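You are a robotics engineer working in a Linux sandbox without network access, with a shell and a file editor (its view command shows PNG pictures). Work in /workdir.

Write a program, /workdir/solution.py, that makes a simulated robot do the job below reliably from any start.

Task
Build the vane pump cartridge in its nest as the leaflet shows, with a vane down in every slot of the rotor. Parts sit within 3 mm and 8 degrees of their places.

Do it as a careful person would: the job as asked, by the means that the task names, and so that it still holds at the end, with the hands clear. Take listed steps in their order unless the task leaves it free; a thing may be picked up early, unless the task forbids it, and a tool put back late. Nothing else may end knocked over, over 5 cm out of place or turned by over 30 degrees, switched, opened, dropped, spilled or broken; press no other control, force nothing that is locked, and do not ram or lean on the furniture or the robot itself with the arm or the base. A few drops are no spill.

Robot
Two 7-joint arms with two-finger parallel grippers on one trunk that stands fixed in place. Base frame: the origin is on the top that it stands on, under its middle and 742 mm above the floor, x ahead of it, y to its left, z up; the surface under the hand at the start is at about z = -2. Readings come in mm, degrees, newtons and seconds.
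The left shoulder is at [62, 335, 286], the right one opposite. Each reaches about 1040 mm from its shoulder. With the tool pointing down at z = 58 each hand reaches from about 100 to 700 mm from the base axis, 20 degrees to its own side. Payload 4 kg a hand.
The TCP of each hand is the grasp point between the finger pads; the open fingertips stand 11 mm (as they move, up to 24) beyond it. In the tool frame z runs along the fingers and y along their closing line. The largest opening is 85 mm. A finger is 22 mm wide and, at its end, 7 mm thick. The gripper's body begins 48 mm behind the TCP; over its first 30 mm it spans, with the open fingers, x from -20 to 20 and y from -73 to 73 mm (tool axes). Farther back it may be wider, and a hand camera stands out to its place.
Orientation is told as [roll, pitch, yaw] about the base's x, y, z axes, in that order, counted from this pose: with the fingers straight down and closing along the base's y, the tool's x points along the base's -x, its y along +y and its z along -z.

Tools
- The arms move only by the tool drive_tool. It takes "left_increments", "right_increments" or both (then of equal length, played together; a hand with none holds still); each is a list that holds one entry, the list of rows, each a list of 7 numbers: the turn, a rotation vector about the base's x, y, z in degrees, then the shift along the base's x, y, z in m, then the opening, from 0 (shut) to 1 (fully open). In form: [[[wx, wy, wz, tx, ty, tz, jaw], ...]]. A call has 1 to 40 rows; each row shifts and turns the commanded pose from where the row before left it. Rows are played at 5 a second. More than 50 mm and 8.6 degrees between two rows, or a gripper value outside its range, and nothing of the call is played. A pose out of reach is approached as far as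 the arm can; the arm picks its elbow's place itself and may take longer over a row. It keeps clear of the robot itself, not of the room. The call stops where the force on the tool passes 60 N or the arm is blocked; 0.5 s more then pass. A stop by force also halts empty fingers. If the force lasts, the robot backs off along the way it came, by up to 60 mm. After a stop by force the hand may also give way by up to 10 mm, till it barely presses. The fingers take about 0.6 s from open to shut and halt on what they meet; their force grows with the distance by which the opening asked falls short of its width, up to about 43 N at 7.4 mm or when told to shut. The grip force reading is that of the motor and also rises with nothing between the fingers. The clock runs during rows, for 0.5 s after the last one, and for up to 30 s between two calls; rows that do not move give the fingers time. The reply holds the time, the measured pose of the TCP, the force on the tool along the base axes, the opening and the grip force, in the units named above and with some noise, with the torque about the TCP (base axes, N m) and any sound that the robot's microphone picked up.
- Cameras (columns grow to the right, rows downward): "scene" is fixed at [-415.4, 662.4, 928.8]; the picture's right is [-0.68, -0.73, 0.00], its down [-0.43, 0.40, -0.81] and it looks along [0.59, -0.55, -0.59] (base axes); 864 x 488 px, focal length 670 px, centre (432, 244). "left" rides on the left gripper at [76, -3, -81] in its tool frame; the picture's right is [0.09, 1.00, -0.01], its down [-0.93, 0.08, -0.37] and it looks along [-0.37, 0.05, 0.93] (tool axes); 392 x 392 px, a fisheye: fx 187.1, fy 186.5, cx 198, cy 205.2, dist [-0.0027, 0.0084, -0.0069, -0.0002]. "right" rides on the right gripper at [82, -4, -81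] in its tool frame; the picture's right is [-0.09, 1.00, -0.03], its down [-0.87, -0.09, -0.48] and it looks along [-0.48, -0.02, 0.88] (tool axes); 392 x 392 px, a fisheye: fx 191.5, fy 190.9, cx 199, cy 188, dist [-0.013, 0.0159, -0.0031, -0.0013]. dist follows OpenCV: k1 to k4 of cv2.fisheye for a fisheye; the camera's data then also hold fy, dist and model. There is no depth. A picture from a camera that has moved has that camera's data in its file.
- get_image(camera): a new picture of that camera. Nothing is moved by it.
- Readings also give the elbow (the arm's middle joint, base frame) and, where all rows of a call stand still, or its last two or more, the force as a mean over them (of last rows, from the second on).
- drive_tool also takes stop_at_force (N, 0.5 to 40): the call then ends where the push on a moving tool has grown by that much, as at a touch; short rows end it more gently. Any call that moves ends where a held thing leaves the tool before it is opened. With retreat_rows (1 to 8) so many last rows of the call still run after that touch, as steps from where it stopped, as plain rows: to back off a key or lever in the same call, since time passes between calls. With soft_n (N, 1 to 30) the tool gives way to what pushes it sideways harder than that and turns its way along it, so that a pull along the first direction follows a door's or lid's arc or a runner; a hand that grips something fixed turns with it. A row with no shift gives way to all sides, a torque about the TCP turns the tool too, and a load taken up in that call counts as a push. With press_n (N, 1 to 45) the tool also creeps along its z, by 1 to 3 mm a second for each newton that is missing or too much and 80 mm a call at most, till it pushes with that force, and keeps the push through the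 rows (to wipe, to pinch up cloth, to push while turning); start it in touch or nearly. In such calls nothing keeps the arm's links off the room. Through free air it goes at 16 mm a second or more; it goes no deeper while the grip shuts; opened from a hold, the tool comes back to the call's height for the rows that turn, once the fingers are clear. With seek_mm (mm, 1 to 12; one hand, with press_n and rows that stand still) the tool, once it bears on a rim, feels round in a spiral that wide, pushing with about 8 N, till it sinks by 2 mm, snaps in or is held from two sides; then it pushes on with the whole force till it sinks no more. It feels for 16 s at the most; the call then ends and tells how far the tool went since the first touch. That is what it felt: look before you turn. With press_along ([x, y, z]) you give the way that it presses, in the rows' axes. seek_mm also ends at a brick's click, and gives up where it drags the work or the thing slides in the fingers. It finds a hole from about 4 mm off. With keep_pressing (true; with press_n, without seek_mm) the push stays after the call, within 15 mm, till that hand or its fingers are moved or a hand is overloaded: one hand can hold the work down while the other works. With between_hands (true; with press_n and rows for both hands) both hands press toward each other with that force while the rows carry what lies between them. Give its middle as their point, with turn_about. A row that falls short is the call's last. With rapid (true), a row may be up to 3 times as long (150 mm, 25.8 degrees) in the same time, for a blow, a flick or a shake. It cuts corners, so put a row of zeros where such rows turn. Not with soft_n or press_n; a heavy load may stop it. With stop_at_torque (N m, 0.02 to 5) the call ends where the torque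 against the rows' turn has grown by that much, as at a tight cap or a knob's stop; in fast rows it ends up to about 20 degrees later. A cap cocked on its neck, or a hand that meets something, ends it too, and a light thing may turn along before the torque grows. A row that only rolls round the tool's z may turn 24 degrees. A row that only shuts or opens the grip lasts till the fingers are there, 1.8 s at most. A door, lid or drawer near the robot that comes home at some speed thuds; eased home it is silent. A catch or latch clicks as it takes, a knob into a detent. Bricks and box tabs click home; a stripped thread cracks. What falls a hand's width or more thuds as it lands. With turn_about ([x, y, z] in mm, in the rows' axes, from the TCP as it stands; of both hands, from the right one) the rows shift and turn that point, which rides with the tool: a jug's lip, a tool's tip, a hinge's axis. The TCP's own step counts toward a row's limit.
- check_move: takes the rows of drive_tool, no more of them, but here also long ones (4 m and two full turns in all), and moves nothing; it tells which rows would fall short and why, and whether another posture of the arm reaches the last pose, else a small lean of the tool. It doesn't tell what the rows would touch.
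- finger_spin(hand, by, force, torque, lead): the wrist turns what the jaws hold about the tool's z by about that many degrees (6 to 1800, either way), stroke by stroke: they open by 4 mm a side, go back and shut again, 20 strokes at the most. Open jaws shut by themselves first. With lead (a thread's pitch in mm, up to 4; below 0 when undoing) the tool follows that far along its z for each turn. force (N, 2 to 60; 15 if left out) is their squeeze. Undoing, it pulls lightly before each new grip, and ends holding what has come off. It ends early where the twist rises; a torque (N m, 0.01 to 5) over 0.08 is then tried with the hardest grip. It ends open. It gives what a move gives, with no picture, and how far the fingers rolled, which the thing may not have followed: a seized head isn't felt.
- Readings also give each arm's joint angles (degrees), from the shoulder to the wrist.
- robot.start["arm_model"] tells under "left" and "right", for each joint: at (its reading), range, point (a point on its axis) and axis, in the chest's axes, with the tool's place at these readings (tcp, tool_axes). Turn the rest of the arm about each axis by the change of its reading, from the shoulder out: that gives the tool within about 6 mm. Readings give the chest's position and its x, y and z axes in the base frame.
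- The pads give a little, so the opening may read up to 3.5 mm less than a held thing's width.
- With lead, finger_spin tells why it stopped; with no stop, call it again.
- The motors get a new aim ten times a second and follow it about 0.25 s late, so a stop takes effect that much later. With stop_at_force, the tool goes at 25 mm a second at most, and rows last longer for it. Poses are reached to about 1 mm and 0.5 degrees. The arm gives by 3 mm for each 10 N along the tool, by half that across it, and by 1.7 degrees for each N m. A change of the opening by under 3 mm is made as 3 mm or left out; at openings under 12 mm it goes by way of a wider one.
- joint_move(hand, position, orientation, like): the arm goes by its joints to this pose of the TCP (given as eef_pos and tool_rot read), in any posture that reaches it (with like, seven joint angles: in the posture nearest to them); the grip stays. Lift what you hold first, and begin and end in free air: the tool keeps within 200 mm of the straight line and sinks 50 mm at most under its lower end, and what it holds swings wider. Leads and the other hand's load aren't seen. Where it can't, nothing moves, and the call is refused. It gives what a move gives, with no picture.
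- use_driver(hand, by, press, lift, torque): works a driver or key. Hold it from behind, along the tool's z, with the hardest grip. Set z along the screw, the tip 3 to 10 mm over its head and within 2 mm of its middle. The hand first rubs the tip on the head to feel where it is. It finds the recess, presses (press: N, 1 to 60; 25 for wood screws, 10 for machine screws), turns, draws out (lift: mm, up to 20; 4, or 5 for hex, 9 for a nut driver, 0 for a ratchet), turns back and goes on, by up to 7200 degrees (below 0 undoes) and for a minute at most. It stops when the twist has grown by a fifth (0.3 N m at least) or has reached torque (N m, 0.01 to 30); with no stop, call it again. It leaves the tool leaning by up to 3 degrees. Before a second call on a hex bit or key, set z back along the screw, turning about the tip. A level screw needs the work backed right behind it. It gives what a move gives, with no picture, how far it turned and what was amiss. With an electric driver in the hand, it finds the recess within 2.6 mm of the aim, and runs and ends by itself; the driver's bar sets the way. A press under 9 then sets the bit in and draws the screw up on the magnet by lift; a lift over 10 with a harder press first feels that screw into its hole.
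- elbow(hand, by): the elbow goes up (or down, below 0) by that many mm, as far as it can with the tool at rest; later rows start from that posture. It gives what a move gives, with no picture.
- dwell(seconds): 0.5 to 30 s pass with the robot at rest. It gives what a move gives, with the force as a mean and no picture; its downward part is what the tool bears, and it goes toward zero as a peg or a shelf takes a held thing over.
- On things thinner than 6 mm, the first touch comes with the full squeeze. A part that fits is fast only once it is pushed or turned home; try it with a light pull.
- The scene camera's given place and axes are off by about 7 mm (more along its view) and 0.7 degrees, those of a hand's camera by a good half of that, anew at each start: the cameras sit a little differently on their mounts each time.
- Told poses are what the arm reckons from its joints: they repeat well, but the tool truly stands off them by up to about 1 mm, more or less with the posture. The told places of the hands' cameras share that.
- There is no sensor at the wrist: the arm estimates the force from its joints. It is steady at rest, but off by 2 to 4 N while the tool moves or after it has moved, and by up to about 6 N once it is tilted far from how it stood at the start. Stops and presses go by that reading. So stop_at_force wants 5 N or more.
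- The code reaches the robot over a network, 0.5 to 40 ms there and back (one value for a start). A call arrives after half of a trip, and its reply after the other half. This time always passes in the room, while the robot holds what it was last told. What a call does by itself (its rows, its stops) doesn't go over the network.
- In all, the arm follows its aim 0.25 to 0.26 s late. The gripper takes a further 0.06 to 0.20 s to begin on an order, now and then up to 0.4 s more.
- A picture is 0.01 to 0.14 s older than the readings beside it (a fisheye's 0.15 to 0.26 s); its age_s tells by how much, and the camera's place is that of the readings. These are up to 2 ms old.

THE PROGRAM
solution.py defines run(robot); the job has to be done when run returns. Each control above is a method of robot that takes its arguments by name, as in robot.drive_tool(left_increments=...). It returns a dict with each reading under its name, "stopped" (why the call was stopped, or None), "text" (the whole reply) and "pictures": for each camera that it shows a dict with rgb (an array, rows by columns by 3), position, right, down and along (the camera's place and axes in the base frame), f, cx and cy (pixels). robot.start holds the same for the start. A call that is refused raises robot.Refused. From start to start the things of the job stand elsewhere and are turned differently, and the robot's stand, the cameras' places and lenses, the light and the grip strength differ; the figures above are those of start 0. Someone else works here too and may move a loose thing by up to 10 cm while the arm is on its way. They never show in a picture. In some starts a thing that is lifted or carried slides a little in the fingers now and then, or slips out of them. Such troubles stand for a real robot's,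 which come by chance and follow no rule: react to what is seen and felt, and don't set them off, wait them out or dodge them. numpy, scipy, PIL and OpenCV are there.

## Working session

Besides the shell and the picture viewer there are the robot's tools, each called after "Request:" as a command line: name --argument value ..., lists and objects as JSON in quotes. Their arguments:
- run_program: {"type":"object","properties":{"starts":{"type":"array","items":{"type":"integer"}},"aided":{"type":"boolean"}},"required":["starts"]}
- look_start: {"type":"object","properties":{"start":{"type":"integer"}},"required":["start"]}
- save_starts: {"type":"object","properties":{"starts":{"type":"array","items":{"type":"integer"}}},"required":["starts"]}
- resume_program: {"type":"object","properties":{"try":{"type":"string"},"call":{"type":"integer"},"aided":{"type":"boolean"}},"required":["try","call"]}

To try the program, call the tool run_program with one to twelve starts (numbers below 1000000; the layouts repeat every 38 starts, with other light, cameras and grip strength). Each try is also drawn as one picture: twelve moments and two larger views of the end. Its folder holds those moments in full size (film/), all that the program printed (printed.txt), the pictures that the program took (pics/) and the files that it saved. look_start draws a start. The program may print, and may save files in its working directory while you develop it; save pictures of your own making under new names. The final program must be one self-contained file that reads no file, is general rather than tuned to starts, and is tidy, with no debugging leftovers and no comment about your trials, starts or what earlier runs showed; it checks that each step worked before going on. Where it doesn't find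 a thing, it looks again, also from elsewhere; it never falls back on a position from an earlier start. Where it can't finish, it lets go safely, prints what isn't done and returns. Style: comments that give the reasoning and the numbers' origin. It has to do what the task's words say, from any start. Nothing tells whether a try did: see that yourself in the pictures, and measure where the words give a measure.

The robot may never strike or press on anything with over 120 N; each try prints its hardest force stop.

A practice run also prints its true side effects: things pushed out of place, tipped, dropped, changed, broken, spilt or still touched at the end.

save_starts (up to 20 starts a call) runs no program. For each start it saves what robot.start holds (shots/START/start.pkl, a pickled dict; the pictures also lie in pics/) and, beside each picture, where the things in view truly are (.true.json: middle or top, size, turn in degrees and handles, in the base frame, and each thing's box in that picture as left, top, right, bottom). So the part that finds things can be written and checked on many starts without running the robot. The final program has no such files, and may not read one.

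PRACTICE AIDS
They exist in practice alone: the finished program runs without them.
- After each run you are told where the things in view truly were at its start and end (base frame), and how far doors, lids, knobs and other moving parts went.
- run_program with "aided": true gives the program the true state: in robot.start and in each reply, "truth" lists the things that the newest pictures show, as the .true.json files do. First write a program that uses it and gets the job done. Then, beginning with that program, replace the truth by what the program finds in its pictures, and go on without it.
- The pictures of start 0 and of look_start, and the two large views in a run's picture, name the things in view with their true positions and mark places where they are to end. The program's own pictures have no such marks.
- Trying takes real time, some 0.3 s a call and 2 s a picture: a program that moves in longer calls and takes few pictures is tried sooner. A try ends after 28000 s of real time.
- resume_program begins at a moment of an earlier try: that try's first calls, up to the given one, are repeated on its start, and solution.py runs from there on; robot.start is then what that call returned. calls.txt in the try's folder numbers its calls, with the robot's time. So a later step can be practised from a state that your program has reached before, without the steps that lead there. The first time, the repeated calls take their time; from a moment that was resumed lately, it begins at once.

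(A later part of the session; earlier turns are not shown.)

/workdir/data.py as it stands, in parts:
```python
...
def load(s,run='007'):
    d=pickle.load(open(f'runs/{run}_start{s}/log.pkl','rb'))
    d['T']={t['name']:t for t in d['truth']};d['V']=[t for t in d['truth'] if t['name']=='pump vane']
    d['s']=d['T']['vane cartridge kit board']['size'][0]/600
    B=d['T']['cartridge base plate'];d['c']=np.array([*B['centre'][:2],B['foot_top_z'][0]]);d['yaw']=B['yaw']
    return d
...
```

```bash
cd /workdir && cat src/p5_arm.py src/p6_bench.py
```

```text
# ---------------------------------------------------------------------------
# An arm with its gripper and camera
# ---------------------------------------------------------------------------

DOWN = np.diag([-1.0, 1.0, -1.0])  # the tool's axes at zero roll, pitch and yaw
WIDE = 85.0                        # the largest opening
CAMERA_OUT = 78.0                  # how far the camera stands out along the tool's x
REACH = (255.0, 724.0)             # wrist from shoulder, short of the elbow's stops
WRIST_BACK = 310.0                 # from the TCP back to the wrist
WRIST_TURN = 145.0                 # the last joint's range, less a margin for the posture
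PARK_HEIGHT = 360.0                # well above the leaflet


class Setback(Exception):
    """A step went wrong; it may be tried again after a fresh look."""


def hand_pose(place, yaw):
    return pose(place, turn([0, 0, yaw]) @ DOWN)


def hand_yaw(tool):
    return yaw_of(tool[:3, :3] @ DOWN)


def steps_between(start, end, pace, at_least=1):
    """Poses on the straight way to `end`, at most `pace` mm and 8.4 degrees apart."""
    shift = end[:3, 3] - start[:3, 3]
    swing = turn_vector(end[:3, :3] @ start[:3, :3].T)
    count = int(np.ceil(max(length(shift) / pace, length(swing) / 8.4, at_least, 1)))
    return [pose(start[:3, 3] + shift * k / count, turn(swing * k / count) @ start[:3, :3])
            for k in range(1, count + 1)]


def clearance(tool, opening, points, load=0.0):
    """The least distance from the hand to the points. A load hangs so far below the fingertips.

    The boxes (pads, their backing, links, body, camera) reach up without end, so
    what is clear at a pose is clear on the way down to it.
    """
    half, tip = opening / 2, fingertip(opening)
    boxes = np.array([(-11, 11, half, half + 7, tip + load), (-11, 11, half, half + 14, tip - 6.5),
                      (-20, 20, half, half + 33, tip - 34), (-45, 45, 0, 75, -48), (0, 110, 0, 50, -60)])
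    x, y, z = apply(inverse(tool), points).T[..., None]
    gaps = np.stack([np.maximum(boxes[:, 0] - x, x - boxes[:, 1]),
                     np.maximum(boxes[:, 2] - abs(y), abs(y) - boxes[:, 3]), z - boxes[:, 4]], -1)
    return (length(np.maximum(gaps, 0)) + np.minimum(gaps.max(-1), 0)).min()


class Arm:
    """`aim` is the commanded pose of the tool, `tool` the measured one."""

    def __init__(self, robot, side):
        self.robot, self.side = robot, side
        self.shoulder = np.array([62.0, 335.0 if side == "left" else -335.0, 286.0])
        self.read(robot.start)
        self.aim, self.jaw = self.tool, WIDE
        self.told_mount = inverse(self.tool) @ camera_pose(robot.start["pictures"][side])
        self.mount = self.told_mount
        self.nest = None  # the nest's pose as this arm reckons it

    def read(self, reply):
        angles = Rotation.from_euler("xyz", reply[self.side + "_tool_rot"], degrees=True)
        self.tool = pose(reply[self.side + "_eef_pos"], angles.as_matrix() @ DOWN)
        self.opening = reply[self.side + "_opening"]
        self.force = np.array(reply[self.side + "_wrist_force"])

    def bearing(self, place):
        x, y = place[:2] - self.shoulder[:2]
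        return np.degrees(np.arctan2(y, x))

    def wrist_turn(self, tool):
        """The last joint's angle, roughly: zero with the camera away from the shoulder."""
        return wrap(hand_yaw(tool) - 180 - self.bearing(tool[:3, 3]))

    def slack(self, tool):
        """By how much (mm or degrees) a pose lies inside the arm's reach."""
        stretch = length(apply(tool, (0, 0, -WRIST_BACK)) - self.shoulder)
        return min(stretch - REACH[0], REACH[1] - stretch, WRIST_TURN - abs(self.wrist_turn(tool)))

    def within_reach(self, tool):
        """The pose, moved toward or away from the shoulder if need be."""
        wrist = apply(tool, (0, 0, -WRIST_BACK)) - self.shoulder
        limits = np.sqrt(np.maximum(np.square(REACH) - wrist[2] ** 2, 180 ** 2))
        out = wrist * (1, 1, 0)
        return shifted(tool, unit(out) * np.clip(length(out), *limits) - out)

    @property
    def held_up(self):
        """How far the tool stays above its aim. The arm gives 1 mm for about 3 N."""
        return self.tool[2, 3] - self.aim[2, 3]

    def play(self, path, hold=0, **options):
        """Go through the poses, one a row. Returns why the robot stopped early, if it did."""
        # The robot rounds each row to 0.1 mm; on that grid the errors don't add up.
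        path = [pose(tool[:3, 3].round(1), tool[:3, :3]) for tool in [self.aim, *path]]
        path += [path[-1]] * hold
        for first in range(0, len(path) - 1, 40):
            leg = path[first:first + 41]
            rows = [[*turn_vector(b[:3, :3] @ a[:3, :3].T), *(b[:3, 3] - a[:3, 3]) / 1000, self.jaw / WIDE]
                    for a, b in zip(leg, leg[1:])]
            reply = self.robot.drive_tool(**{self.side + "_increments": [np.array(rows).tolist()]},
                                          **options)
            self.read(reply)
            # A stop, or a row that falls short, leaves the robot's own aim where the tool is.
            astray = length(self.tool[:3, 3] - leg[-1][:3, 3]) > 15
            if reply["stopped"] or astray:
                self.aim = self.tool
                return reply["stopped"] or "out of reach"
            self.aim = leg[-1]
        return None

    def move(self, *targets, pace=40.0, hold=0):
        """Go straight through free air to each target in turn."""
        path = [self.aim]
        for target in targets:
            path += steps_between(path[-1], target, pace)
        stopped = self.play(path[1:], hold)
        if stopped:
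            raise Setback(f"the {self.side} arm was stopped: {stopped}")

    def way(self, target, height):
        """Poses that lead to the target by way of at least this height.

        The way bends to stay in reach, and the wrist turns through its middle.
        """
        start, end = (shifted(tool, max(0, height - tool[2, 3]) * UP) for tool in (self.aim, target))
        swing = (self.wrist_turn(end) - self.wrist_turn(start)
                 + wrap(self.bearing(end[:3, 3]) - self.bearing(start[:3, 3])))
        unswung = pose(end[:3, 3], turn(-swing * UP) @ end[:3, :3])
        across = steps_between(start, unswung, 36, at_least=abs(swing) / 7.5)
        across = [pose(tool[:3, 3], turn(swing * (k + 1) / len(across) * UP) @ tool[:3, :3])
                  for k, tool in enumerate(across)]
        poses = steps_between(self.aim, start, 36) + across + steps_between(end, target, 36)
        return [self.within_reach(tool) for tool in poses]

    def set_jaw(self, opening):
        self.jaw = opening
        self.play([], hold=1)

    def park(self):
        """Go up and in front of the own shoulder, elbow up and the wrist mid-range."""
        bearing = 15 * np.sign(self.shoulder[1])
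        home = hand_pose(self.shoulder * (1, 1, 0) + 330 * heading(bearing) + PARK_HEIGHT * UP,
                         180 + bearing)
        above = shifted(self.aim, (PARK_HEIGHT - self.aim[2, 3]) * UP)
        self.move(*self.way(above if self.nest is None else home, PARK_HEIGHT))
        self.read(self.robot.joint_move(hand=self.side, position=home[:3, 3].tolist(),
                                        orientation=[0, 0, hand_yaw(home)],
                                        like=[-15, 15, 0, 85, 0, 80, 0]))
        self.aim = home

    def look(self):
        return View(self.robot.get_image(camera=self.side)["pictures"][self.side], self)


# ---------------------------------------------------------------------------
# The bench: what stands where, and how the arms get round it and look at it
# ---------------------------------------------------------------------------

def outline(half, z, pitch=4.0):
    """Points along the rim of a rectangle, and a few inside it."""
    xs, ys = (np.linspace(-h, h, int(2 * h / pitch) + 2) for h in half)
    return np.concatenate([grid(xs, ys[[0, len(ys) // 2, -1]], z).reshape(-1, 3),
                           grid(xs[[0, -1]], ys, z).reshape(-1, 3)])


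def circle(radius, z):
    return radius * heading(np.arange(0, 360, 7.5)) + z * UP


def vane_corners(scale):
    return np.array(list(itertools.product((-1, 0, 1), (-1, 1), (-1, 0, 1)))) * VANE * scale / 2


class Bench:
    """Only one arm is over the board at a time; the other one is parked."""

    def __init__(self, robot):
        self.robot = robot
        self.arms = [Arm(robot, side) for side in ("left", "right")]
        self.arm = None
        self.nest, self.scale = None, 1.0
        self.lying = {}   # the poses of the loose round parts, as last seen
        self.vanes = []   # likewise, of the loose vanes

    def on_board(self, x, y, z=0.0):
        return apply(self.nest, np.multiply((x, y, z), self.scale))

    def obstacles(self, but=None):
        """Points on all that stands on or by the board, but for the thing at this pose."""
        fixed = [outline(NEST_HALF, NEST_TOP), circle(RADIUS, DOWEL_TOP + 2), circle(SHAFT_RADIUS, SHAFT_TOP)]
        fixed += [circle(4.6, 15)[::6] + (x, y, 0) for x, y in BOLTS]
        fixed += [outline(RACK_HALF, RACK_TOP) + (x, y, 0) for x, y in RACKS]
        # The leaflet stands at least 60 mm beyond the parts, and leans away by 35 degrees.
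        foot = max([140] + [apply(inverse(self.nest), place[:3, 3])[1] + 60 for place in self.lying.values()])
        leaflet = [grid(np.arange(-450, 350, 20), [foot + 0.7 * z], z - 12)[0] for z in range(0, 281, 20)]
        points = [apply(self.nest, np.concatenate(fixed) * self.scale), apply(self.nest, np.concatenate(leaflet))]
        points += [apply(place, circle(part.radius, PART_HEIGHT) * self.scale)
                   for part, place in self.lying.items() if place is not but]
        points += [apply(place, vane_corners(self.scale)) for place in self.vanes if place is not but]
        return np.concatenate(points)

    def find_nest(self):
        """Find the nest roughly, in the first pictures or else from farther out."""
        def views():
            cameras = {"scene": None, **{arm.side: arm for arm in self.arms}}
            yield [View(picture, cameras[name]) for name, picture in self.robot.start["pictures"].items()]
            yield [View(self.robot.get_image(camera="scene")["pictures"]["scene"])]
            for arm, (out, bearing) in itertools.product(self.arms, ((330, 0), (330, -45), (560, -25), (560, 20))):
                bearing *= np.sign(arm.shoulder[1])
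                place = arm.shoulder * (1, 1, 0) + out * heading(bearing) + PARK_HEIGHT * UP
                arm.move(hand_pose(place, 180 + bearing), hold=2)
                view = arm.look()
                arm.park()
                yield [view]

        for arm in self.arms:
            arm.park()
        for batch in views():
            score, self.nest, self.scale = max(map(spot_nest, batch), key=first_of)
            if score > 0.85:  # other things in the room score up to about 0.8
                return
        raise Setback("the nest is nowhere to be seen")

    def measure_nest(self, arm):
        """Let the arm measure the bare nest, and with it its own camera."""
        self.use(arm)
        yaw, views = 180 + arm.bearing(self.nest[:3, 3]), []
        for back, aside, arm.jaw in ((0, 0, WIDE), (60, 0, WIDE), (0, 60, WIDE),
                                     (-60, 0, WIDE / 2), (0, -60, 0)):
            place = apply(flat_pose(self.nest[:3, 3], yaw), (CAMERA_OUT + back, aside, 102))
            arm.move(*arm.way(hand_pose(place, yaw), max(arm.aim[2, 3], place[2])), hold=3)
            views.append(arm.look())
        arm.jaw = WIDE
        seat_camera(arm, views)
        score, nest, scale = spot_nest(views[0])
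        nest, scale, share = calibrate(arm, views, nest, scale) if score > 0.5 else (None, None, 0)
        note('calibrated', arm.side, score, share, nest[:3, 3], yaw_of(nest), scale * 100)
        if share < 0.7:
            raise Setback(f"the {arm.side} camera does not make out the nest")
        self.nest, self.scale = arm.nest, arm.scale = nest, scale

    def use(self, arm):
        if self.arm not in (arm, None):
            self.arm.park()
        self.arm = arm
        if arm.nest is not None:
            self.nest, self.scale = arm.nest, arm.scale

    def go(self, target, load=0.0, hold=2):
        """Travel to the target, high enough for the hand and its load to pass over everything."""
        arm, points = self.arm, self.obstacles()
        opening = min(arm.opening, arm.jaw) if load == 0 else arm.opening
        height = max(self.nest[2, 3] + 36 + fingertip(opening) + load, arm.aim[2, 3], target[2, 3])
        for tool in arm.way(target, height):
            near = length(points[:, :2] - tool[:2, 3]) < 85
            height = max(height, points[near, 2].max(initial=0) + 12 + fingertip(opening) + load)
        arm.move(*arm.way(target, height), hold=hold)

    def vantage(self, arm, tool):
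        """The nearest pose that is in reach and keeps the open hand off everything."""
        points = self.obstacles()
        for rise in range(0, 300, 5):
            raised = arm.within_reach(shifted(tool, rise * UP))
            if clearance(raised, WIDE, points) > 10:
                break
        return raised

    def look_from(self, tool):
        self.arm.jaw = WIDE
        self.go(self.vantage(self.arm, tool))
        return self.arm.look()

    def look_down(self, point, height, change_arm=True):
        """A view from straight above the point, with the TCP so high over the board."""
        options = []
        for arm in self.arms if change_arm or self.arm is None else [self.arm]:
            for yaw in hand_yaw(arm.aim) + np.arange(0, 360, 30):
                place = (*point[:2], self.nest[2, 3] + height) + CAMERA_OUT * heading(yaw)
                tool = self.vantage(arm, hand_pose(place, yaw))
                turned = arm.wrist_turn(tool)
                cost = (length(tool[:3, 3] - place) + 0.08 * abs(turned - arm.wrist_turn(arm.aim))
                        + 0.04 * abs(turned) + 45 * (arm is not self.arm))
                if abs(turned) < WRIST_TURN - 20:
                    options.append((cost, arm, tool))
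        _, arm, tool = min(options, key=first_of)
        self.use(arm)
        return self.look_from(tool)
```

```bash
cd /workdir && cat src/p7_job.py rec.py ev.py inhand.py dev.py extract.py
```

```text
# ---------------------------------------------------------------------------
# Picking and fitting
# ---------------------------------------------------------------------------

Grip = namedtuple("Grip", "arm held opening seat")  # held: the thing's pose in the tool's frame

HOVER = 45.0  # the straight way down to a grip or a seat


def choose_grip(bench, place, options, points):
    """The best of the options (cost, held, openings, seats), and the arm for it.

    Seats are poses in the nest's frame. Room for the fingers counts most, then
    room to the ends of the arm's reach.
    """
    def slack(arm, tool):
        return min(arm.slack(tool), arm.slack(shifted(tool, HOVER * UP)))

    grips = []
    for cost, held, openings, seats in options:
        tool = place @ inverse(held)
        room, opening = max((min(clearance(tool, opening, points), 6) - 1.5 * k, opening)
                            for k, opening in enumerate(openings))
        for arm, seat in itertools.product(bench.arms, seats):
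            slacks = slack(arm, tool), slack(arm, bench.nest @ seat @ inverse(held))
            if min(slacks) > 0:
                total = (cost - 4 * room - 20 * min(room - 1, 0) - 0.1 * np.minimum(slacks, 70).sum()
                         + 5 * (arm is not bench.arm))
                grips.append((total, room, Grip(arm, held, opening, seat)))
    if not grips:
        raise Setback("no arm reaches it")
    _, room, grip = min(grips, key=first_of)
    note('grip', grip.arm.side, 'room', room, 'open', grip.opening, show(inverse(grip.held) @ pose(axes=DOWN)))
    return grip


def pick(bench, place, grip, width):
    """Close the fingers on the thing; returns its pose in the tool's frame."""
    arm, tool = bench.arm, place @ inverse(grip.held)
    arm.set_jaw(grip.opening)
    arm.move(nudged(tool, (0, 0, -22, 0, 0, 0)))
    if arm.play(steps_between(arm.aim, tool, 5), stop_at_force=12) or arm.held_up > 2.5:
        arm.move(shifted(arm.aim, 30 * UP))
        raise Setback("the fingers met something on their way down")
    arm.set_jaw(0)
    note('picked', arm.opening, width, (inverse(tool) @ arm.tool)[:3, 3], arm.force)
    if not max(width - 4, 0.4) < arm.opening < width + 4:
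        arm.set_jaw(grip.opening)
        arm.move(shifted(arm.aim, 30 * UP))
        raise Setback("the fingers did not close on it")
    held = inverse(arm.tool) @ place
    return shifted(grip.held, (held[:3, 3] - grip.held[:3, 3]) * (1, 0, 1))


def lower(arm, home, height, lowest, pattern):
    """Lower the tool from `height` to `lowest` over its home pose, feeling round when held up.

    The arm serves as a spring: an aim 2 mm under the tool presses with about 6 N.
    The pattern is a list of short strokes, each a list of (x, y, yaw) in the tool's axes.
    Returns whether the tool got down.
    """
    def at(x=0.0, y=0.0, yaw=0.0):
        return nudged(shifted(home, height * UP), (x, y, 0, 0, 0, yaw))

    while height > lowest - 2:
        height = max(height - 2, lowest - 2)
        arm.move(at())
        note('  h', height, (inverse(at()) @ arm.tool)[:3, 3], arm.force)
        if height + arm.held_up < lowest + 0.5:
            return True
        if arm.held_up > 1.6:
            stuck_at = height + arm.held_up
            height = stuck_at - 2
            for stroke in pattern:
                arm.play([at(*step) for step in stroke])
                note('    w', np.array(stroke[-1]), (inverse(at()) @ arm.tool)[:3, 3], arm.force)
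                if arm.held_up < 0.9:
                    home = shifted(at(*stroke[-1]), -height * UP)
                    home[:2, 3] = arm.tool[:2, 3]
                    break
            else:
                return stuck_at < lowest + 1.5
    return height + arm.held_up < lowest + 1.5


def circles(radii, swing):
    return [[(*radius * heading(angle)[:2], swing * radius * np.sin(np.radians(1.5 * angle)))
             for angle in first + np.array([60.0, 120, 180])]
            for radius in radii for first in (0, 180)]


# ---------------------------------------------------------------------------
# The round parts
# ---------------------------------------------------------------------------

def note_parts(bench, view, parts):
    """Note where a view shows the parts; returns the places that it suggests for the first one."""
    found = [spot_part(view, part, bench.nest, bench.scale) for part in parts]
    note('spot', [[(round(float(a), 2), b[:2, 3].astype(int).tolist()) for a, b in f] for f in found])
    for part, places in zip(parts, found):
        if places and (part not in bench.lying or places[0][0] > 0.2):
            bench.lying[part] = places[0][1]
    return [place for _, place in found[0]]


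def find_part(bench, parts):
    """Search the board for the first of the parts and measure it from close by."""
    part = parts[0]

    def guesses():
        if part in bench.lying:
            yield bench.lying[part]
        for x, y in ((-170, 0), (0, 30), (190, 30), (190, -120), (0, -120), (-220, -120), (-240, 60)):
            yield from note_parts(bench, bench.look_down(bench.on_board(x, y), 160), parts)[:2]

    for guess in guesses():
        above = bench.look_down(guess[:3, 3], 80)
        note_parts(bench, above, parts)
        aslant = bench.look_from(nudged(above.tool, (65, 0, 0, 0, 0, 0)))
        place, share = measure_part([above, aslant], part, guess[:3, 3], bench.scale)
        note('measured', part.name, show(place), share)
        if share > 0.7:
            return place, [above, aslant]
    raise Setback(f"the {part.name} is nowhere to be seen")


def level(place):
    """A part that stands within the error of measurement of upright, stands upright."""
    if tilt_of(place) > 4:
        return place
    return flat_pose(apply(place, 20 * UP) - 20 * UP, yaw_of(place))


def part_grip(bench, part, place):
    scale = bench.scale
    width = part.width * scale
    tcp = ((PART_HEIGHT - part.depth) * scale + fingertip(width)) * UP
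    options = []
    for yaw in np.arange(0, 360, 15.0):
        # The fingers have to come down clear of the dowels when they hold the rotor.
        seats = [flat_pose(part.seat * scale * UP, turned) for turned in range(0, 360, part.symmetry)
                 if part is not ROTOR or abs(wrap(yaw + turned, 180)) <= 45]
        # The camera sees the holes best between the fingers.
        options.append((0.1 * abs(wrap(yaw, part.symmetry)), inverse(hand_pose(tcp, yaw)),
                        (width + 14, width + 7), seats))
    by_racks = np.concatenate([outline(np.add(RACK_HALF, 16), VANE[2]) + (x, y, 0) for x, y in RACKS])
    points = np.concatenate([bench.obstacles(but=place), apply(bench.nest, by_racks * scale)])
    return choose_grip(bench, place, options, points)


def fit_part(bench, parts):
    part = parts[0]
    place, views = find_part(bench, parts)
    place = bench.lying[part] = level(place)
    grip = part_grip(bench, part, place)
    bench.use(grip.arm)
    arm, scale = bench.arm, bench.scale
    edges = part.edges(scale)
    hover = nudged(place @ inverse(grip.held), (0, 0, -HOVER, 0, 0, 0))
    if views[0].arm is not arm:
        views = [bench.look_down(place[:3, 3], 80, change_arm=False)]
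    last = bench.look_from(hover)
    share = fit_pose([last], edges, place, [1, 1, 0.3, 0.3, 0.3, 1], (4, 2, 1.5))[1]
    place, share2 = fit_pose(views + [last], edges, place, [2, 2, 2, 2, 2, 2], (3, 2, 1.5))
    note('relook', show(place), share, share2)
    if share < 0.6:
        raise Setback(f"the {part.name} is no longer where it was")
    place = level(place)
    held = pick(bench, place, grip, part.width * scale)
    del bench.lying[part]
    h0, share = fit_pose([arm.look()], edges, held, [3, 3, 3, 3, 3, 3], in_hand=True)
    note('held0', show(inverse(held) @ h0), share)
    arm.move(shifted(arm.aim, 25 * UP), pace=15)
    home = bench.nest @ grip.seat @ inverse(held)
    load = (PART_HEIGHT - part.depth) * scale
    bench.go(shifted(home, ((SHAFT_TOP - part.seat) * scale + 10) * UP), load)
    h1, share = fit_pose([arm.look()], edges, held, [3, 3, 3, 3, 3, 3], in_hand=True)
    note('held1', show(inverse(h0) @ h1), share)
    first = (part.meets - part.seat) * scale + 3
    arm.move(shifted(home, first * UP), pace=5)
    seated = lower(arm, home, first, 0, circles((0.7, 1.4, 2.1, 2.8), 1.0))
    if not seated:
        raise RuntimeError('not seated')
    arm.set_jaw(part.width * scale + 8)
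    arm.move(shifted(arm.aim, HOVER * UP), pace=15)


# ---------------------------------------------------------------------------
# The vanes
# ---------------------------------------------------------------------------

VANE_DEPTH = 7.0   # how far the fingers reach down a vane
VANE_ASIDE = 3.5   # a vane sits off the pads' middle, so that they clear the shaft


def survey_vanes(bench):
    spots = [(105, 25), (178, 25), (250, 25), (250, -40), (178, -40), (105, -40),
             (105, -105), (178, -105), (250, -105)]
    views = [bench.look_down(bench.on_board(x, y), 55) for x, y in spots]
    found = spot_vanes(views, bench.nest, bench.scale)
    note('vanes', [(round(float(a), 2), apply(inverse(bench.nest), b[:3, 3])[:2].astype(int).tolist()) for a, b in found[:14]])
    taken = [(bench.nest, 68)] + [(place, part.radius + 5) for part, place in bench.lying.items()]
    bench.vanes = [place for score, place in found if score > 0.1
                   and all(length(place[:2, 3] - other[:2, 3]) > radius * bench.scale for other, radius in taken)]


def slot_pose(slot, scale):
    """A seated vane's pose in the nest's frame, midway between the slot's root and the ring."""
    angle = SLOT_ANGLES[slot]
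    middle = (SLOT_ROOT + bore_radius(angle)) / 2 * heading(angle) + (PLATE_TOP + VANE[2] / 2) * UP
    return flat_pose(middle * scale, angle)


def vane_grip(bench, place, slot):
    z = VANE[2] / 2 * bench.scale - VANE_DEPTH + fingertip(VANE[1])
    options = [(0.0, inverse(hand_pose((aside, 0, z), yaw)), (18, 13, 9),
                [slot_pose(slot, bench.scale) @ flat_pose(0, 0 if aside > 0 else 180)])
               for aside in (VANE_ASIDE, -VANE_ASIDE) for yaw in (0, 180)]
    return choose_grip(bench, place, options, bench.obstacles(but=place))


def fit_vane(bench, slot):
    if not bench.vanes:
        survey_vanes(bench)
    place = bench.vanes[0]
    try:
        grip = vane_grip(bench, place, slot)
    finally:
        bench.vanes.pop(0)
    bench.use(grip.arm)
    arm, scale = bench.arm, bench.scale
    hover = shifted(place @ inverse(grip.held), 10 * UP)
    views = [bench.look_from(nudged(hover, (x, y, 0, 0, 0, 0))) for x, y in ((-55, 55), (-55, -55), (0, 0))]
    guess = place
    place, score = measure_vane(views, place, scale)
    note('vane', slot, show(inverse(guess) @ place), score)
    keep('vane', views=views, guess=guess, place=place, scale=scale, nest=bench.nest)
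    if score < 0.22:
        raise Setback("no vane stands there")
    if tilt_of(place) < 6:
        place = flat_pose(place[:3, 3], yaw_of(place))
    arm.move(nudged(place @ inverse(grip.held), (0, 0, -22, 0, 0, 0)))
    held = pick(bench, place, grip, VANE[1] * scale)
    arm.move(nudged(arm.aim, (0, 0, -14, 0, 0, 0)), pace=7, hold=2)
    v0 = arm.look()
    load = VANE[2] * scale - VANE_DEPTH
    home = bench.nest @ grip.seat @ inverse(held)
    yaw = hand_yaw(home)
    bench.go(arm.within_reach(hand_pose(bench.on_board(0, 0, SHAFT_TOP) + (load + 36) * UP + 62 * heading(yaw), yaw)), load)
    view = arm.look()
    seated = shifted(bench.nest, PLATE_TOP * scale * UP)
    rotor, share = fit_pose([view], Edges.join(rotor_pieces(), scale, [(0, 0, 7.5, 24, 41)]), seated, [1, 1, 0, 0, 0, 3], (3, 2, 1.5))
    note('rotor', show(inverse(seated) @ rotor), share, arm.opening)
    keep('rotor', view=view, v0=v0, held=held, slot=slot, scale=scale, nest=bench.nest, rotor=rotor)
    home = rotor @ inverse(seated) @ home
    bench.go(shifted(home, (PART_HEIGHT * scale + 12) * UP), load, hold=0)
    arm.move(shifted(home, (PART_HEIGHT * scale + 4) * UP), pace=4)
    lowest = (DOWEL_TOP - PLATE_TOP) * scale - load + 2
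    zigzag = [[(x, y, 0)] for x, w in ((0, 1), (0, 1.8), (0.9, 1.8), (-0.9, 1.8), (1.8, 2), (-1.8, 2)) for y in (w, 0, -w, 0)]
    if not lower(arm, home, PART_HEIGHT * scale + 4, lowest, zigzag):
        arm.look()
        raise RuntimeError('vane not in')
    arm.set_jaw(12)
    arm.move(shifted(arm.aim, 15 * UP), pace=10)
    arm.set_jaw(WIDE)
    keep('after', view=arm.look(), slot=slot, scale=scale, nest=bench.nest)


def run(robot):
    bench = Bench(robot)
    bench.find_nest()
    bench.arms = [arm for arm in bench.arms if length(bench.nest[:2, 3] - arm.shoulder[:2]) < REACH[1] + 40]
    for arm in bench.arms:
        bench.measure_nest(arm)
    steps = [(fit_part, [ROTOR, RING, COVER]), (fit_part, [RING, COVER])]
    steps += [(fit_vane, slot) for slot in range(8)] + [(fit_part, [COVER])]
    for step, what in steps:
        for attempt in range(5):
            try:
                step(bench, what)
                break
            except Setback as setback:
                note('SETBACK', setback)
        else:
            raise RuntimeError('gave up')
    bench.look_down(bench.nest[:3, 3], 110)
    bench.arm.park()

# ---- dev recorder
import pickle as _pk, traceback as _tb, time as _tm
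_run = run
class _Rec:
    def __init__(s, robot):
        s._r = robot; s.start = robot.start; s.Refused = robot.Refused; s.log = []
    def __getattr__(s, name):
        f = getattr(s._r, name)
        def call(**kw):
            try:
                r = f(**kw)
            except s.Refused as e:
                s.log.append((name, kw, {'refused': str(e)})); raise
            s.log.append((name, kw, r)); return r
        return call
_LOG = []
def note(*a):
    _LOG.append('[%d] ' % len(_REC.log) + ' '.join(str(np.round(x, 2)) if isinstance(x, (np.ndarray, float, np.floating)) else str(x) for x in a))
def run(robot):
    global _REC
    _REC = _Rec(robot); np.set_printoptions(suppress=True, linewidth=200)
    try:
        _run(_REC)
    except Exception:
        _LOG.append(_tb.format_exc()); print('EXC', _LOG[-1][-600:])
    finally:
        _pk.dump(dict(start=robot.start, log=_REC.log), open('rec.pkl', 'wb'))
        open('notes.txt', 'w').write('\n'.join(_LOG) + '\ncpu %.0f\n' % _tm.process_time())
def show(T): return np.r_[T[:3,3],turn_vector(T[:3,:3])]
_KEEP=[]
def keep(tag,**kw): _KEEP.append(dict(tag=tag,call=len(_REC.log),**kw))
"""short report of runs: python ev.py 013"""
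import sys,glob,pickle,re,numpy as np
for f in sorted(glob.glob(f'runs/{sys.argv[1]}_start*'),key=lambda f:int(f.split('start')[1])):
    try: t=open(f+'/notes.txt').read();d=pickle.load(open(f+'/rec.pkl','rb'))
    except Exception as e: print(f,e);continue
    L=t.split('\n')
    print('==',f,len(d['log']),'calls','wiggles',sum('    w' in l for l in L),L[-2])
    for i,(n,k,r) in enumerate(d['log']):
        if r.get('stopped') or r.get('refused'): print('   [%d] stop:'%(i+1),r.get('stopped') or r.get('refused'))
        for l in r.get('text','').split('\n'):
            if re.search('sound|heard|thud|short',l): print('   [%d]'%(i+1),l[:150])
    for l in L:
        if re.search('SETBACK|Error|EVENT',l): print('  ',l[:170])
from dev import *
for f in sorted(glob.glob(f'runs/{sys.argv[1]}_start*')):
    d=pickle.load(open(f+'/rec.pkl','rb'));last=d['start'];o=[];seen={};moved=[]
    for i,(n,k,r) in enumerate(d['log']):
        if n!='get_image':
            if 'left_eef_pos' in r: last=r
            continue
        side=k['camera']
        if side=='scene': continue
        T=pose(last[side+'_eef_pos'],Rotation.from_euler('xyz',last[side+'_tool_rot'],degrees=True).as_matrix()@DOWN)
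        for t in r['truth']:
            if 'centre' not in t or 'tilt' not in t: continue
            p=apply(inverse(T),t['centre'])
            if length(p-(0,0,25))<18 and last[side+'_gripper_force']>10: o.append('%d:%s(%.0f %.0f %.0f t%d)'%(i+1,t['name'][-4:],*p,t['tilt']))
            elif t['name'] in('slotted rotor','cam ring','top port plate','cartridge base plate','vane cartridge leaflet'):
                q=seen.get(t['name']);seen[t['name']]=t['centre']
                if q and length(np.subtract(q,t['centre']))>4 and abs(q[2]-t['centre'][2])<13: moved.append((i+1,t['name'],q,t['centre']))
    print(f[5:],' '.join(o).replace(':vane',''),'MOVED',moved)
import glob,sys
from data import *;from mont import *
for f in sorted(glob.glob('/workdir/src/p*.py')): exec(compile(open(f).read(),f,'exec'))
class FakeArm: pass
def mkviews(d):
    arms={}
    for l in d['log']:
        k=l['side']
        if k not in arms:
            a=arms[k]=FakeArm();a.side=k
            st=d['start'];Rr=Rotation.from_euler('xyz',st[k+'_tool_rot'],degrees=True).as_matrix()@np.diag([-1.,1,-1])
            a.told_mount=inverse(pose(st[k+'_eef_pos'],Rr))@camera_pose(st['pictures'][k]);a.mount=a.told_mount.copy()
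        arms[k].opening=l['open'];l['v']=View(l['pic'],arms[k])
    d['arms']=arms
    return d
def V(d,tag,side=None): return [l['v'] for l in views(d,tag,side)]
def overlay(view,items,zoom=4,half=None,mind=True,size=None):
    px=[]
    for e,T in items:
        i,p,n=visible_samples(view,e,T,mind);px.append(p)
    allp=np.concatenate([view.project(apply(T,e.points)) for e,T in items])
    c=(allp.min(0)+allp.max(0))/2;h=half or (np.ptp(allp,axis=0).max()/2+8)
    if size: zoom=size/(2*h)
    n=int(2*h*zoom);M=np.array([[zoom,0,-(c[0]-h)*zoom],[0,zoom,-(c[1]-h)*zoom]])
    im=np.clip(cv2.warpAffine(view.rgb,M,(n,n),flags=cv2.INTER_CUBIC),0,255).astype(np.uint8)
    for p,col in zip(px,[(255,0,0),(0,255,0),(255,0,255),(0,255,255)]*9):
        for q in p: cv2.circle(im,tuple(np.round((M[:,:2]@q+M[:,2])*16).astype(int)),16,col,-1,cv2.LINE_AA,4)
    return im

def calibrated(s):
    d=mkviews(load(s))
    for k,a in d['arms'].items():
        a.mount,a.nest,a.scale=pickle.load(open('/workdir/cal2.pkl','rb'))[(s,k)]
    return d
def crop(view,point,half=24,zoom=3):
    c=view.project(np.asarray(point,float));n=2*half*zoom
    M=np.array([[zoom,0,-(c[0]-half)*zoom],[0,zoom,-(c[1]-half)*zoom]],float)
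    return np.clip(cv2.warpAffine(view.rgb,M,(n,n),flags=cv2.INTER_CUBIC),0,255).astype(np.uint8)
def label(im,t):
    im=np.ascontiguousarray(im);cv2.putText(im,str(t),(2,11),0,.38,(255,0,0));return im
np.set_printoptions(suppress=True,linewidth=200,precision=2)
def _unconv(x):
    if isinstance(x,list): return [_unconv(y) for y in x]
    if isinstance(x,dict) and 'isview' in x:
        a=FakeArm();a.told_mount=x['told_mount'];a.mount=x['mount'];a.opening=x['opening'];a.side=x['side'];T=x['told']
        return View(dict(rgb=x['rgb'],f=x['focal'][0],fy=x['focal'][1],cx=x['centre'][0],cy=x['centre'][1],dist=x['dist'],model='fisheye',position=T[:3,3],right=T[:3,0],down=T[:3,1],along=T[:3,2]),a)
    return x
def kept(runs,tag):
    for r in runs.split(','):
        for f in sorted(glob.glob(f'/workdir/runs/{r}*/keep.pkl')):
            for k in pickle.load(open(f,'rb')):
                if k['tag']==tag: yield {a:_unconv(b) for a,b in k.items()}
def nearest_truth(k,name,p):
    T=[t for t in k['truth'] if t['name']==name]
    return min(T,key=lambda t:length(np.subtract(t['centre'],p))) if T else None
"""python extract.py 013 : replay each try with its own solution.py, store keep() records in keep.pkl"""
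import sys,glob,pickle,numpy as np
from rp import *
def conv(x,log):
    if isinstance(x,list): return [conv(y,log) for y in x]
    if type(x).__name__=='View':
        return dict(isview=1,rgb=x.rgb.astype(np.uint8),focal=x.focal,centre=x.centre,dist=x.dist,told=x.told,opening=x.opening,told_mount=x.arm.told_mount,mount=x.arm.mount,side=x.arm.side)
    if type(x).__name__=='Part': return x.name
    return x
for f in sorted(glob.glob(f'runs/{sys.argv[1]}_start*')):
    g={};exec(compile(open(f+'/solution.py').read(),'sol','exec'),g)
    R=g['_REC']=Replay(f)
    try: g['_run'](R)
    except BaseException as e: print(f,repr(e))
    out=[]
    for k in g['_KEEP']:
        k={a:conv(b,R.log) for a,b in k.items()}
        k['truth']=next((r.get('truth') for n,_,r in R.all[:k['call']][::-1] if n=='get_image'),None);k['run']=f[5:].replace('_start','/');out.append(k)
    pickle.dump(out,open(f+'/keep.pkl','wb'))
```

```bash
cd /workdir && ls runs | tail -30 && ls runs/013_start39 && cat rp.py mont.py data.py && cat runs/013_start45/notes.txt | head -120
```

```text
002_start1
004_start0
005_start0
006_start0
007_start0
007_start1
007_start13
007_start17
007_start25
007_start26
007_start28
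007_start30
007_start4
007_start6
007_start7
007_start9
008_start0
009_start0
010_start0
011_start0
012_start0
013_start39
013_start44
013_start45
013_start47
013_start51
013_start63
013_start64
013_start66
calls.txt
film
film.png
keep.pkl
notes.txt
pics
printed.txt
rec.pkl
solution.py
"""replay helpers: run a solution file against a recorded try"""
import pickle,numpy as np,glob,sys
class Diverged(BaseException): pass
class Replay:
    class Refused(Exception): pass
    def __init__(s,folder,strict=False):
        d=pickle.load(open(folder+'/rec.pkl','rb'));s.start=d['start'];s.all=d['log'];s.log=[];s.strict=strict
    def __getattr__(s,name):
        def call(**kw):
            if len(s.log)>=len(s.all): raise Diverged('end')
            n,k,r=s.all[len(s.log)]
            if n!=name: raise Diverged(f'call {len(s.log)} {n} vs {name}')
            s.log.append((n,k,r))
            if 'refused' in r: raise s.Refused(r['refused'])
            return r
        return call
def pics(folder):
    d=pickle.load(open(folder+'/rec.pkl','rb'))
    return [(i+1,k['camera'],r['pictures'][k['camera']]) for i,(n,k,r) in enumerate(d['log']) if n=='get_image']
import sys,cv2,numpy as np
def mont(ims,cols,out,scale=1):
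    ims=[cv2.resize(i,None,fx=scale,fy=scale,interpolation=cv2.INTER_CUBIC) if scale!=1 else i for i in ims]
    h=max(i.shape[0] for i in ims);w=max(i.shape[1] for i in ims)
    rows=-(-len(ims)//cols);M=np.zeros((rows*h,cols*w,3),np.uint8)
    for k,i in enumerate(ims):
        if i.ndim==2:i=np.dstack([i]*3)
        M[k//cols*h:k//cols*h+i.shape[0],k%cols*w:k%cols*w+i.shape[1]]=i
    cv2.imwrite(out,M[...,::-1])
import pickle,numpy as np,glob
S=[0,1,4,6,7,9,13,25,26,28,30]
def load(s,run='007'):
    d=pickle.load(open(f'runs/{run}_start{s}/log.pkl','rb'))
    d['T']={t['name']:t for t in d['truth']};d['V']=[t for t in d['truth'] if t['name']=='pump vane']
    d['s']=d['T']['vane cartridge kit board']['size'][0]/600
    B=d['T']['cartridge base plate'];d['c']=np.array([*B['centre'][:2],B['foot_top_z'][0]]);d['yaw']=B['yaw']
    return d
def views(d,tag,side=None): return [l for l in d['log'] if l['tag']==tag and side in(None,l['side'])]
[14] calibrated left 0.77 0.95 [331.88 -19.33   9.4 ] -89.19 97.0
[26] calibrated right 0.92 0.99 [332.17 -19.48   8.81] -89.41 97.31
[28] spot [[(0.29, [253, 241])], [(0.44, [334, 78])], [(0.33, [411, -72])]]
[30] spot [[(0.36, [253, 241])], [(0.15, [334, 78])], []]
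[32] measured rotor [253.26 240.66   8.55  -2.16   1.81  21.15] 0.92
[32] grip right room 6.0 open 52.54 [  0.     0.    31.43   0.     0.   180.  ]
[34] relook [253.47 241.42   8.44  -0.56   0.92  21.13] 1.0 0.95
[38] picked 38.4 38.54 [-0.1   0.14 -0.13] [-1.5 -1.6  0.8]
[39] held0 [ 1.45  0.22  3.99  0.57  2.32 -0.48] 1.0
[42] held1 [ 0.59 -1.25  0.18 -1.92 -1.    2.04] 1.0
[44]   h 39.92 [ 0.49 -0.27 -0.32] [-1.5 -1.2  1.7]
[45]   h 37.92 [-0.02 -0.07 -0.02] [-2.  -0.8  0.7]
[46]   h 35.92 [0.28 0.03 0.48] [-1.6 -1.6  1.6]
[47]   h 33.92 [-0.11 -0.48  0.18] [-1.2 -1.9  1.7]
[48]   h 31.92 [-0.02  0.03  0.18] [-1.  -2.3  1.2]
[49]   h 29.92 [-0.12  0.12 -0.22] [-1.7 -1.9  1.2]
[50]   h 27.92 [-0.12  0.02  0.28] [-2.1 -0.7  1.1]
[51]   h 25.92 [ 0.18  0.03 -0.22] [-2.  -0.6  0.6]
[52]   h 23.92 [ 0.18  0.23 -0.32] [-2.6 -0.3  0.8]
[53]   h 21.92 [ 0.08  0.53 -0.32] [-2.6  0.2  0.7]
[54]   h 19.92 [-0.22  0.42 -0.22] [-3.4  0.   1.1]
[55]   h 17.92 [ 0.29 -0.37 -0.22] [-2.4 -0.3  1.2]
[56]   h 15.92 [ 0.39 -0.47  0.48] [-2.5 -0.3  1.5]
[57]   h 13.92 [-0.12  0.22  0.08] [-3.3 -0.2  2.1]
[58]   h 11.92 [-0.32  0.42  0.18] [-2.9  0.   1.8]
[59]   h 9.92 [-0.32  0.12 -0.02] [-2.3 -0.1  1.3]
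[60]   h 7.92 [-0.32  0.42  0.48] [-1.8 -0.6  1. ]
[61]   h 5.92 [ 0.08  0.23 -0.02] [-1.4 -0.5  0.6]
[62]   h 3.92 [-0.32  0.32 -0.22] [-2.  -0.8  0.2]
[63]   h 1.92 [-0.12  0.42 -0.12] [-2.4 -1.5  0.1]
[64]   h -0.08 [-0.12 -0.18 -0.12] [-2.4 -1.7  0. ]
[68] spot [[(0.38, [334, 79])], []]
[70] measured cam ring [ 334.82   78.47    8.68    0.17   -1.8  -136.58] 1.0
[70] grip right room 6.0 open 70.44 [ 0.    0.   28.46  0.    0.    0.  ]
[72] relook [ 334.61   78.58    8.58   -0.57   -1.13 -136.57] 0.98 0.99
[76] picked 56.4 56.44 [-0.05 -0.29 -0.07] [-1.8 -1.7  1.8]
[77] held0 [-0.16  0.26  3.56  0.4  -2.94  0.5 ] 0.86
[80] held1 [ 0.69  0.14 -1.69  0.33  0.18  0.31] 0.89
[82]   h 34.09 [ 0.19 -0.37  0.39] [-2.1 -0.6  0.2]
[83]   h 32.09 [ 0.09 -0.37 -0.01] [-0.9 -1.1  0.1]
[84]   h 30.09 [-0.02 -0.07 -0.21] [-1.  -1.  -0.1]
[85]   h 28.09 [ 0.19 -0.37 -0.11] [-1.8 -0.8  0.1]
[86]   h 26.09 [-0.02  0.13  0.09] [-1.6 -0.9  0. ]
[87]   h 24.09 [-0.01 -0.17 -0.01] [-1.5 -1.3  0.3]
[88]   h 22.09 [-0.32  0.02 -0.11] [-1.5 -1.   0.2]
[89]   h 20.09 [ 0.08  0.13 -0.31] [-1.2 -1.3  0.5]
[90]   h 18.09 [-0.12  0.12 -0.21] [-0.7 -0.6  0.7]
[91]   h 16.09 [-0.22  0.22 -0.01] [-2.  -0.5  1. ]
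[92]   h 14.09 [-0.41 -0.28 -0.21] [-1.1 -0.9  0.9]
[93]   h 12.09 [-0.12  0.02 -0.21] [-2.1 -0.9  1. ]
[94]   h 10.09 [-0.12  0.12 -0.31] [-1.3 -0.6  1. ]
[95]   h 8.09 [-0.21 -0.18 -0.11] [-1.4 -1.5  0.3]
[96]   h 6.09 [-0.12  0.02 -0.21] [-0.5 -1.4  0.5]
[97]   h 4.09 [-0.22  0.12 -0.11] [-1.  -1.3  0.2]
[98]   h 2.09 [-0.32  0.12 -0.01] [-1.4 -1.  -0.7]
[99]   h 0.09 [-0.22  0.12 -0.31] [-0.7 -1.1 -0.1]
[121] vanes [(0.29, [95, -22]), (0.29, [203, -98]), (0.28, [142, -101]), (0.28, [185, -18]), (0.27, [237, -78]), (0.25, [247, -22]), (0.21, [106, -78]), (0.2, [150, 0]), (0.2, [50, 81]), (0.13, [75, -151]), (0.12, [78, 86]), (0.12, [94, -73]), (0.12, [248, -76]), (0.12, [63, 85])]
[121] grip left room 6.0 open 18 [  3.5    0.    28.56   0.     0.   180.  ]
[127] vane 0 [-0.31  0.87 -0.12  2.38  1.25 -2.56] 0.53
[132] picked 2.4 2.52 [ 0.06 -0.6  -0.31] [-0.3 -0.5  2.3]
[136] rotor [ 0.39  0.59  0.    0.    0.   -0.01] 0.99 2.4
[139]   h 25.28 [-0.23  0.12  0.01] [-0.1 -1.9  1.2]
[140]   h 23.28 [-0.04  0.2   0.21] [ 0.4 -0.9  1.6]
[141]   h 21.28 [-0.18  0.26  0.61] [ 1.2 -0.1  1.2]
[142]   h 19.28 [-0.1   0.07 -0.29] [ 1.7 -1.2  1.5]
[146] grip left room 6.0 open 18 [  3.5    0.    28.56   0.     0.   180.  ]
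[152] vane 1 [ 0.01  0.06 -0.13 -1.32  0.21 -8.47] 0.53
[157] picked 2.4 2.52 [-0.08  0.17  0.08] [-1.1 -1.1  3.1]
[161] rotor [0.43 0.57 0.   0.   0.   0.08] 0.89 2.4
[164]   h 25.28 [0.02 0.12 0.63] [0.1 0.  3. ]
[165]   h 23.28 [-0.17  0.19 -0.37] [ 0.2 -0.7  2. ]
[166]   h 21.28 [-0.3   0.13 -0.27] [ 0.7 -0.2  2.4]
[167]   h 19.28 [0.15 0.17 0.23] [0.4 0.2 2.7]
[171] grip left room 6.0 open 18 [  3.5    0.    28.56   0.     0.   180.  ]
[177] vane 2 [ 0.15 -0.16 -0.29 -0.07  0.42  2.28] 0.5
[182] picked 2.4 2.52 [-0.05  0.54  0.22] [ 0.8 -0.8  2.3]
[186] rotor [ 0.12  0.4   0.    0.    0.   -0.22] 0.86 2.4
[189]   h 25.28 [0.11 0.16 0.08] [ 0.  -0.9  0.7]
[190]   h 23.28 [-0.3  -0.66  0.48] [ 0.6 -0.3  2.7]
[191]   h 21.28 [ 0.11  0.16 -0.02] [-0.1 -0.7  2.5]
[192]   h 19.28 [-0.11  0.18  0.28] [0.4 1.  2.3]
[196] grip left room 6.0 open 18 [ -3.5    0.    28.56   0.     0.   180.  ]
[202] vane 3 [-0.24  0.17 -0.8  -2.1   2.26 -6.04] 0.6
[207] picked 2.4 2.52 [-0.65 -0.06  0.5 ] [-0.1 -0.1  3.9]
[211] rotor [ 0.46  0.12  0.    0.    0.   -0.08] 0.72 2.4
[214]   h 25.28 [0.29 0.09 0.  ] [-0.6 -0.1  2.7]
[215]   h 23.28 [0.18 0.35 0.4 ] [-0.4  0.2  2.9]
[216]   h 21.28 [-0.02  0.1  -0.2 ] [-0.8  1.   3. ]
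[217]   h 19.28 [0.11 0.16 0.4 ] [-0.5  0.5  3.3]
[221] grip left room -2.0 open 18 [ -3.5    0.    28.56   0.     0.   180.  ]
[227] vane 4 [ 0.18 -0.15  0.35 -0.79  1.55 -0.46] 0.34
[232] picked 2.4 2.52 [-0.09  0.18  0.16] [ 0.6 -0.8  2.1]
[236] rotor [ 0.05  0.5   0.    0.    0.   -0.44] 0.74 2.4
[239]   h 25.28 [-0.02  0.31  0.25] [-0.6 -0.3  2.8]
[240]   h 23.28 [-0.15  0.36  0.25] [-0.2 -1.   2.5]
[241]   h 21.28 [-0.03  0.09 -0.05] [ 0.6 -0.8  1.4]
[242]   h 19.28 [-0.11  0.27  0.15] [ 0.6 -0.1  2.8]
[246] grip left room 6.0 open 18 [ -3.5    0.    28.56   0.     0.   180.  ]
[252] vane 5 [ 0.61 -0.67 -0.69 -0.24  1.09  5.29] 0.54
[257] picked 2.4 2.52 [0.09 0.22 0.22] [ 0.  -0.5  2.3]
[261] rotor [-0.37  0.55  0.    0.    0.    0.77] 0.69 2.4
[264]   h 25.28 [-0.1   0.14 -0.21] [-0.6 -1.8  2.2]
[265]   h 23.28 [0.07 0.29 0.09] [ 0.9 -0.2  3.1]
[266]   h 21.28 [0.12 0.16 0.29] [0.4 0.7 3.2]
[267]   h 19.28 [-0.1   0.14 -0.31] [0.4 0.2 3. ]
[271] grip left room -0.78 open 18 [ -3.5    0.    28.56   0.     0.   180.  ]
[277] vane 6 [  0.87  -0.27   0.29  -2.03  -3.28 -11.86] 0.38
[282] picked 2.4 2.52 [-0.05 -0.33 -0.  ] [ 0.4 -0.9  2.4]
[286] rotor [-0.44  0.19  0.    0.    0.    0.68] 0.54 2.4
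[289]   h 25.28 [-0.   -0.43  0.62] [ 0.9 -0.7  2.5]
[290]   h 23.28 [-0.11  0.07 -0.38] [ 0.7 -0.8  1.7]
[291]   h 21.28 [ 0.19 -0.13  0.02] [ 0.4 -1.3  2.7]
[292]   h 19.28 [ 0.1  -0.17 -0.08] [-0.2 -2.1  3.9]
[296] grip left room 6.0 open 18 [  3.5    0.    28.56   0.     0.   180.  ]
[302] vane 7 [ 0.34  0.14  0.38 -0.46  0.9   0.49] 0.38
[307] picked 2.4 2.52 [-0.21 -0.14  0.49] [0.4 0.4 3.1]
[311] rotor [0.3  0.51 0.   0.   0.   0.03] 0.5 2.4
[314]   h 25.28 [ 0.3   0.25 -0.08] [ 0.1 -0.2  3.7]
[315]   h 23.28 [0.43 0.31 0.22] [ 1.3 -1.9  2.7]
[316]   h 21.28 [0.35 0.12 0.22] [ 1.1 -0.6  2.4]
```

View /workdir/start0/pics/000_scene.png

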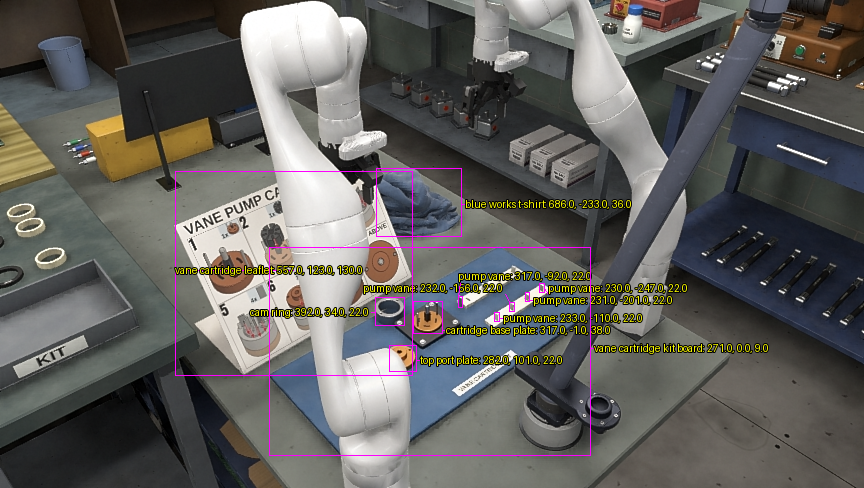

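```bash
cd /workdir && ls shots/0 shots/0/pics && python -c "
import json
d=json.load(open('shots/0/pics/000_scene.true.json')) if False else None
" ; ls shots/0/*; python - <<'E'
import json,glob
f=glob.glob('/workdir/shots/0/**/*scene*.true.json',recursive=True)[0]
d=json.load(open(f))
for t in (d if isinstance(d,list) else d['things'] if 'things' in d else d): print(t)
E
```

```text
shots/0:
pics
start.pkl

shots/0/pics:
000_left.json
000_left.png
000_left.true.json
000_right.json
000_right.png
000_right.true.json
000_scene.json
000_scene.png
000_scene.true.json
shots/0/start.pkl

shots/0/pics:
000_left.json
000_left.png
000_left.true.json
000_right.json
000_right.png
000_right.true.json
000_scene.json
000_scene.png
000_scene.true.json
{'name': 'slotted rotor', 'centre': [237.0, 218.0, 22.0], 'size': [40.0, 40.0, 24.0], 'yaw': -176.0, 'tilt': 0, 'foot_top_z': [10.0, 34.0]}
{'name': 'cam ring', 'centre': [392.0, 34.0, 22.0], 'size': [59.0, 59.0, 24.0], 'yaw': -80.0, 'tilt': 0, 'foot_top_z': [10.0, 34.0], 'box': [375, 297, 404, 325]}
{'name': 'pump vane', 'centre': [233.0, -110.0, 22.0], 'size': [10.0, 3.0, 24.0], 'yaw': -177.0, 'tilt': 0, 'foot_top_z': [10.0, 34.0], 'box': [494, 312, 499, 321]}
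{'name': 'pump vane', 'centre': [232.0, -156.0, 22.0], 'size': [10.0, 3.0, 24.0], 'yaw': 178.0, 'tilt': 0, 'foot_top_z': [10.0, 34.0], 'box': [509, 302, 514, 311]}
{'name': 'pump vane', 'centre': [231.0, -201.0, 22.0], 'size': [10.0, 3.0, 24.0], 'yaw': -4.0, 'tilt': 0, 'foot_top_z': [10.0, 34.0], 'box': [525, 292, 529, 301]}
{'name': 'pump vane', 'centre': [230.0, -247.0, 22.0], 'size': [10.0, 3.0, 24.0], 'yaw': 179.0, 'tilt': 0, 'foot_top_z': [10.0, 34.0], 'box': [539, 283, 544, 292]}
{'name': 'pump vane', 'centre': [317.0, -92.0, 22.0], 'size': [10.0, 3.0, 24.0], 'yaw': -1.0, 'tilt': 0, 'foot_top_z': [10.0, 34.0], 'box': [458, 296, 462, 307]}
{'name': 'pump vane', 'centre': [313.0, -158.0, 22.0], 'size': [10.0, 3.0, 24.0], 'yaw': 179.0, 'tilt': 0, 'foot_top_z': [10.0, 34.0]}
{'name': 'pump vane', 'centre': [312.0, -203.0, 22.0], 'size': [10.0, 3.0, 24.0], 'yaw': 179.0, 'tilt': 0, 'foot_top_z': [10.0, 34.0]}
{'name': 'pump vane', 'centre': [311.0, -249.0, 22.0], 'size': [10.0, 3.0, 24.0], 'yaw': -178.0, 'tilt': 0, 'foot_top_z': [10.0, 34.0]}
{'name': 'top port plate', 'centre': [282.0, 101.0, 22.0], 'size': [59.0, 59.0, 24.0], 'yaw': -90.0, 'tilt': 0, 'foot_top_z': [10.0, 34.0], 'box': [389, 345, 416, 371]}
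{'name': 'vane cartridge leaflet', 'centre': [557.0, 123.0, 130.0], 'size': [420.0, 193.0, 265.0], 'yaw': -89.0, 'tilt': 0, 'foot_top_z': [-2.0, 263.0], 'box': [175, 171, 412, 375]}
{'name': 'cartridge base plate', 'centre': [317.0, -1.0, 38.0], 'size': [59.0, 59.0, 57.0], 'yaw': -91.0, 'tilt': 0, 'foot_top_z': [10.0, 67.0], 'box': [413, 301, 442, 333]}
{'name': 'blue works t-shirt', 'centre': [686.0, -233.0, 36.0], 'corners': [[807.0, -194.0, 44.0], [694.0, -90.0, 1.0], [552.0, -328.0, 10.0], [728.0, -369.0, 3.0]], 'top_z': 110.0, 'own_corners': [[627.0, -352.0, -1.0], [662.0, -277.0, -1.0], [752.0, -255.0, -1.0], [556.0, -298.0, -1.0]], 'lies_open': 0.14, 'neck': [711.0, -115.0, -1.0], 'box': [376, 168, 461, 236]}
{'name': 'vane cartridge kit board', 'centre': [271.0, 0.0, 9.0], 'size': [607.0, 283.0, 22.0], 'yaw': -91.0, 'tilt': 0, 'foot_top_z': [-2.0, 20.0], 'box': [269, 247, 590, 455]}
```

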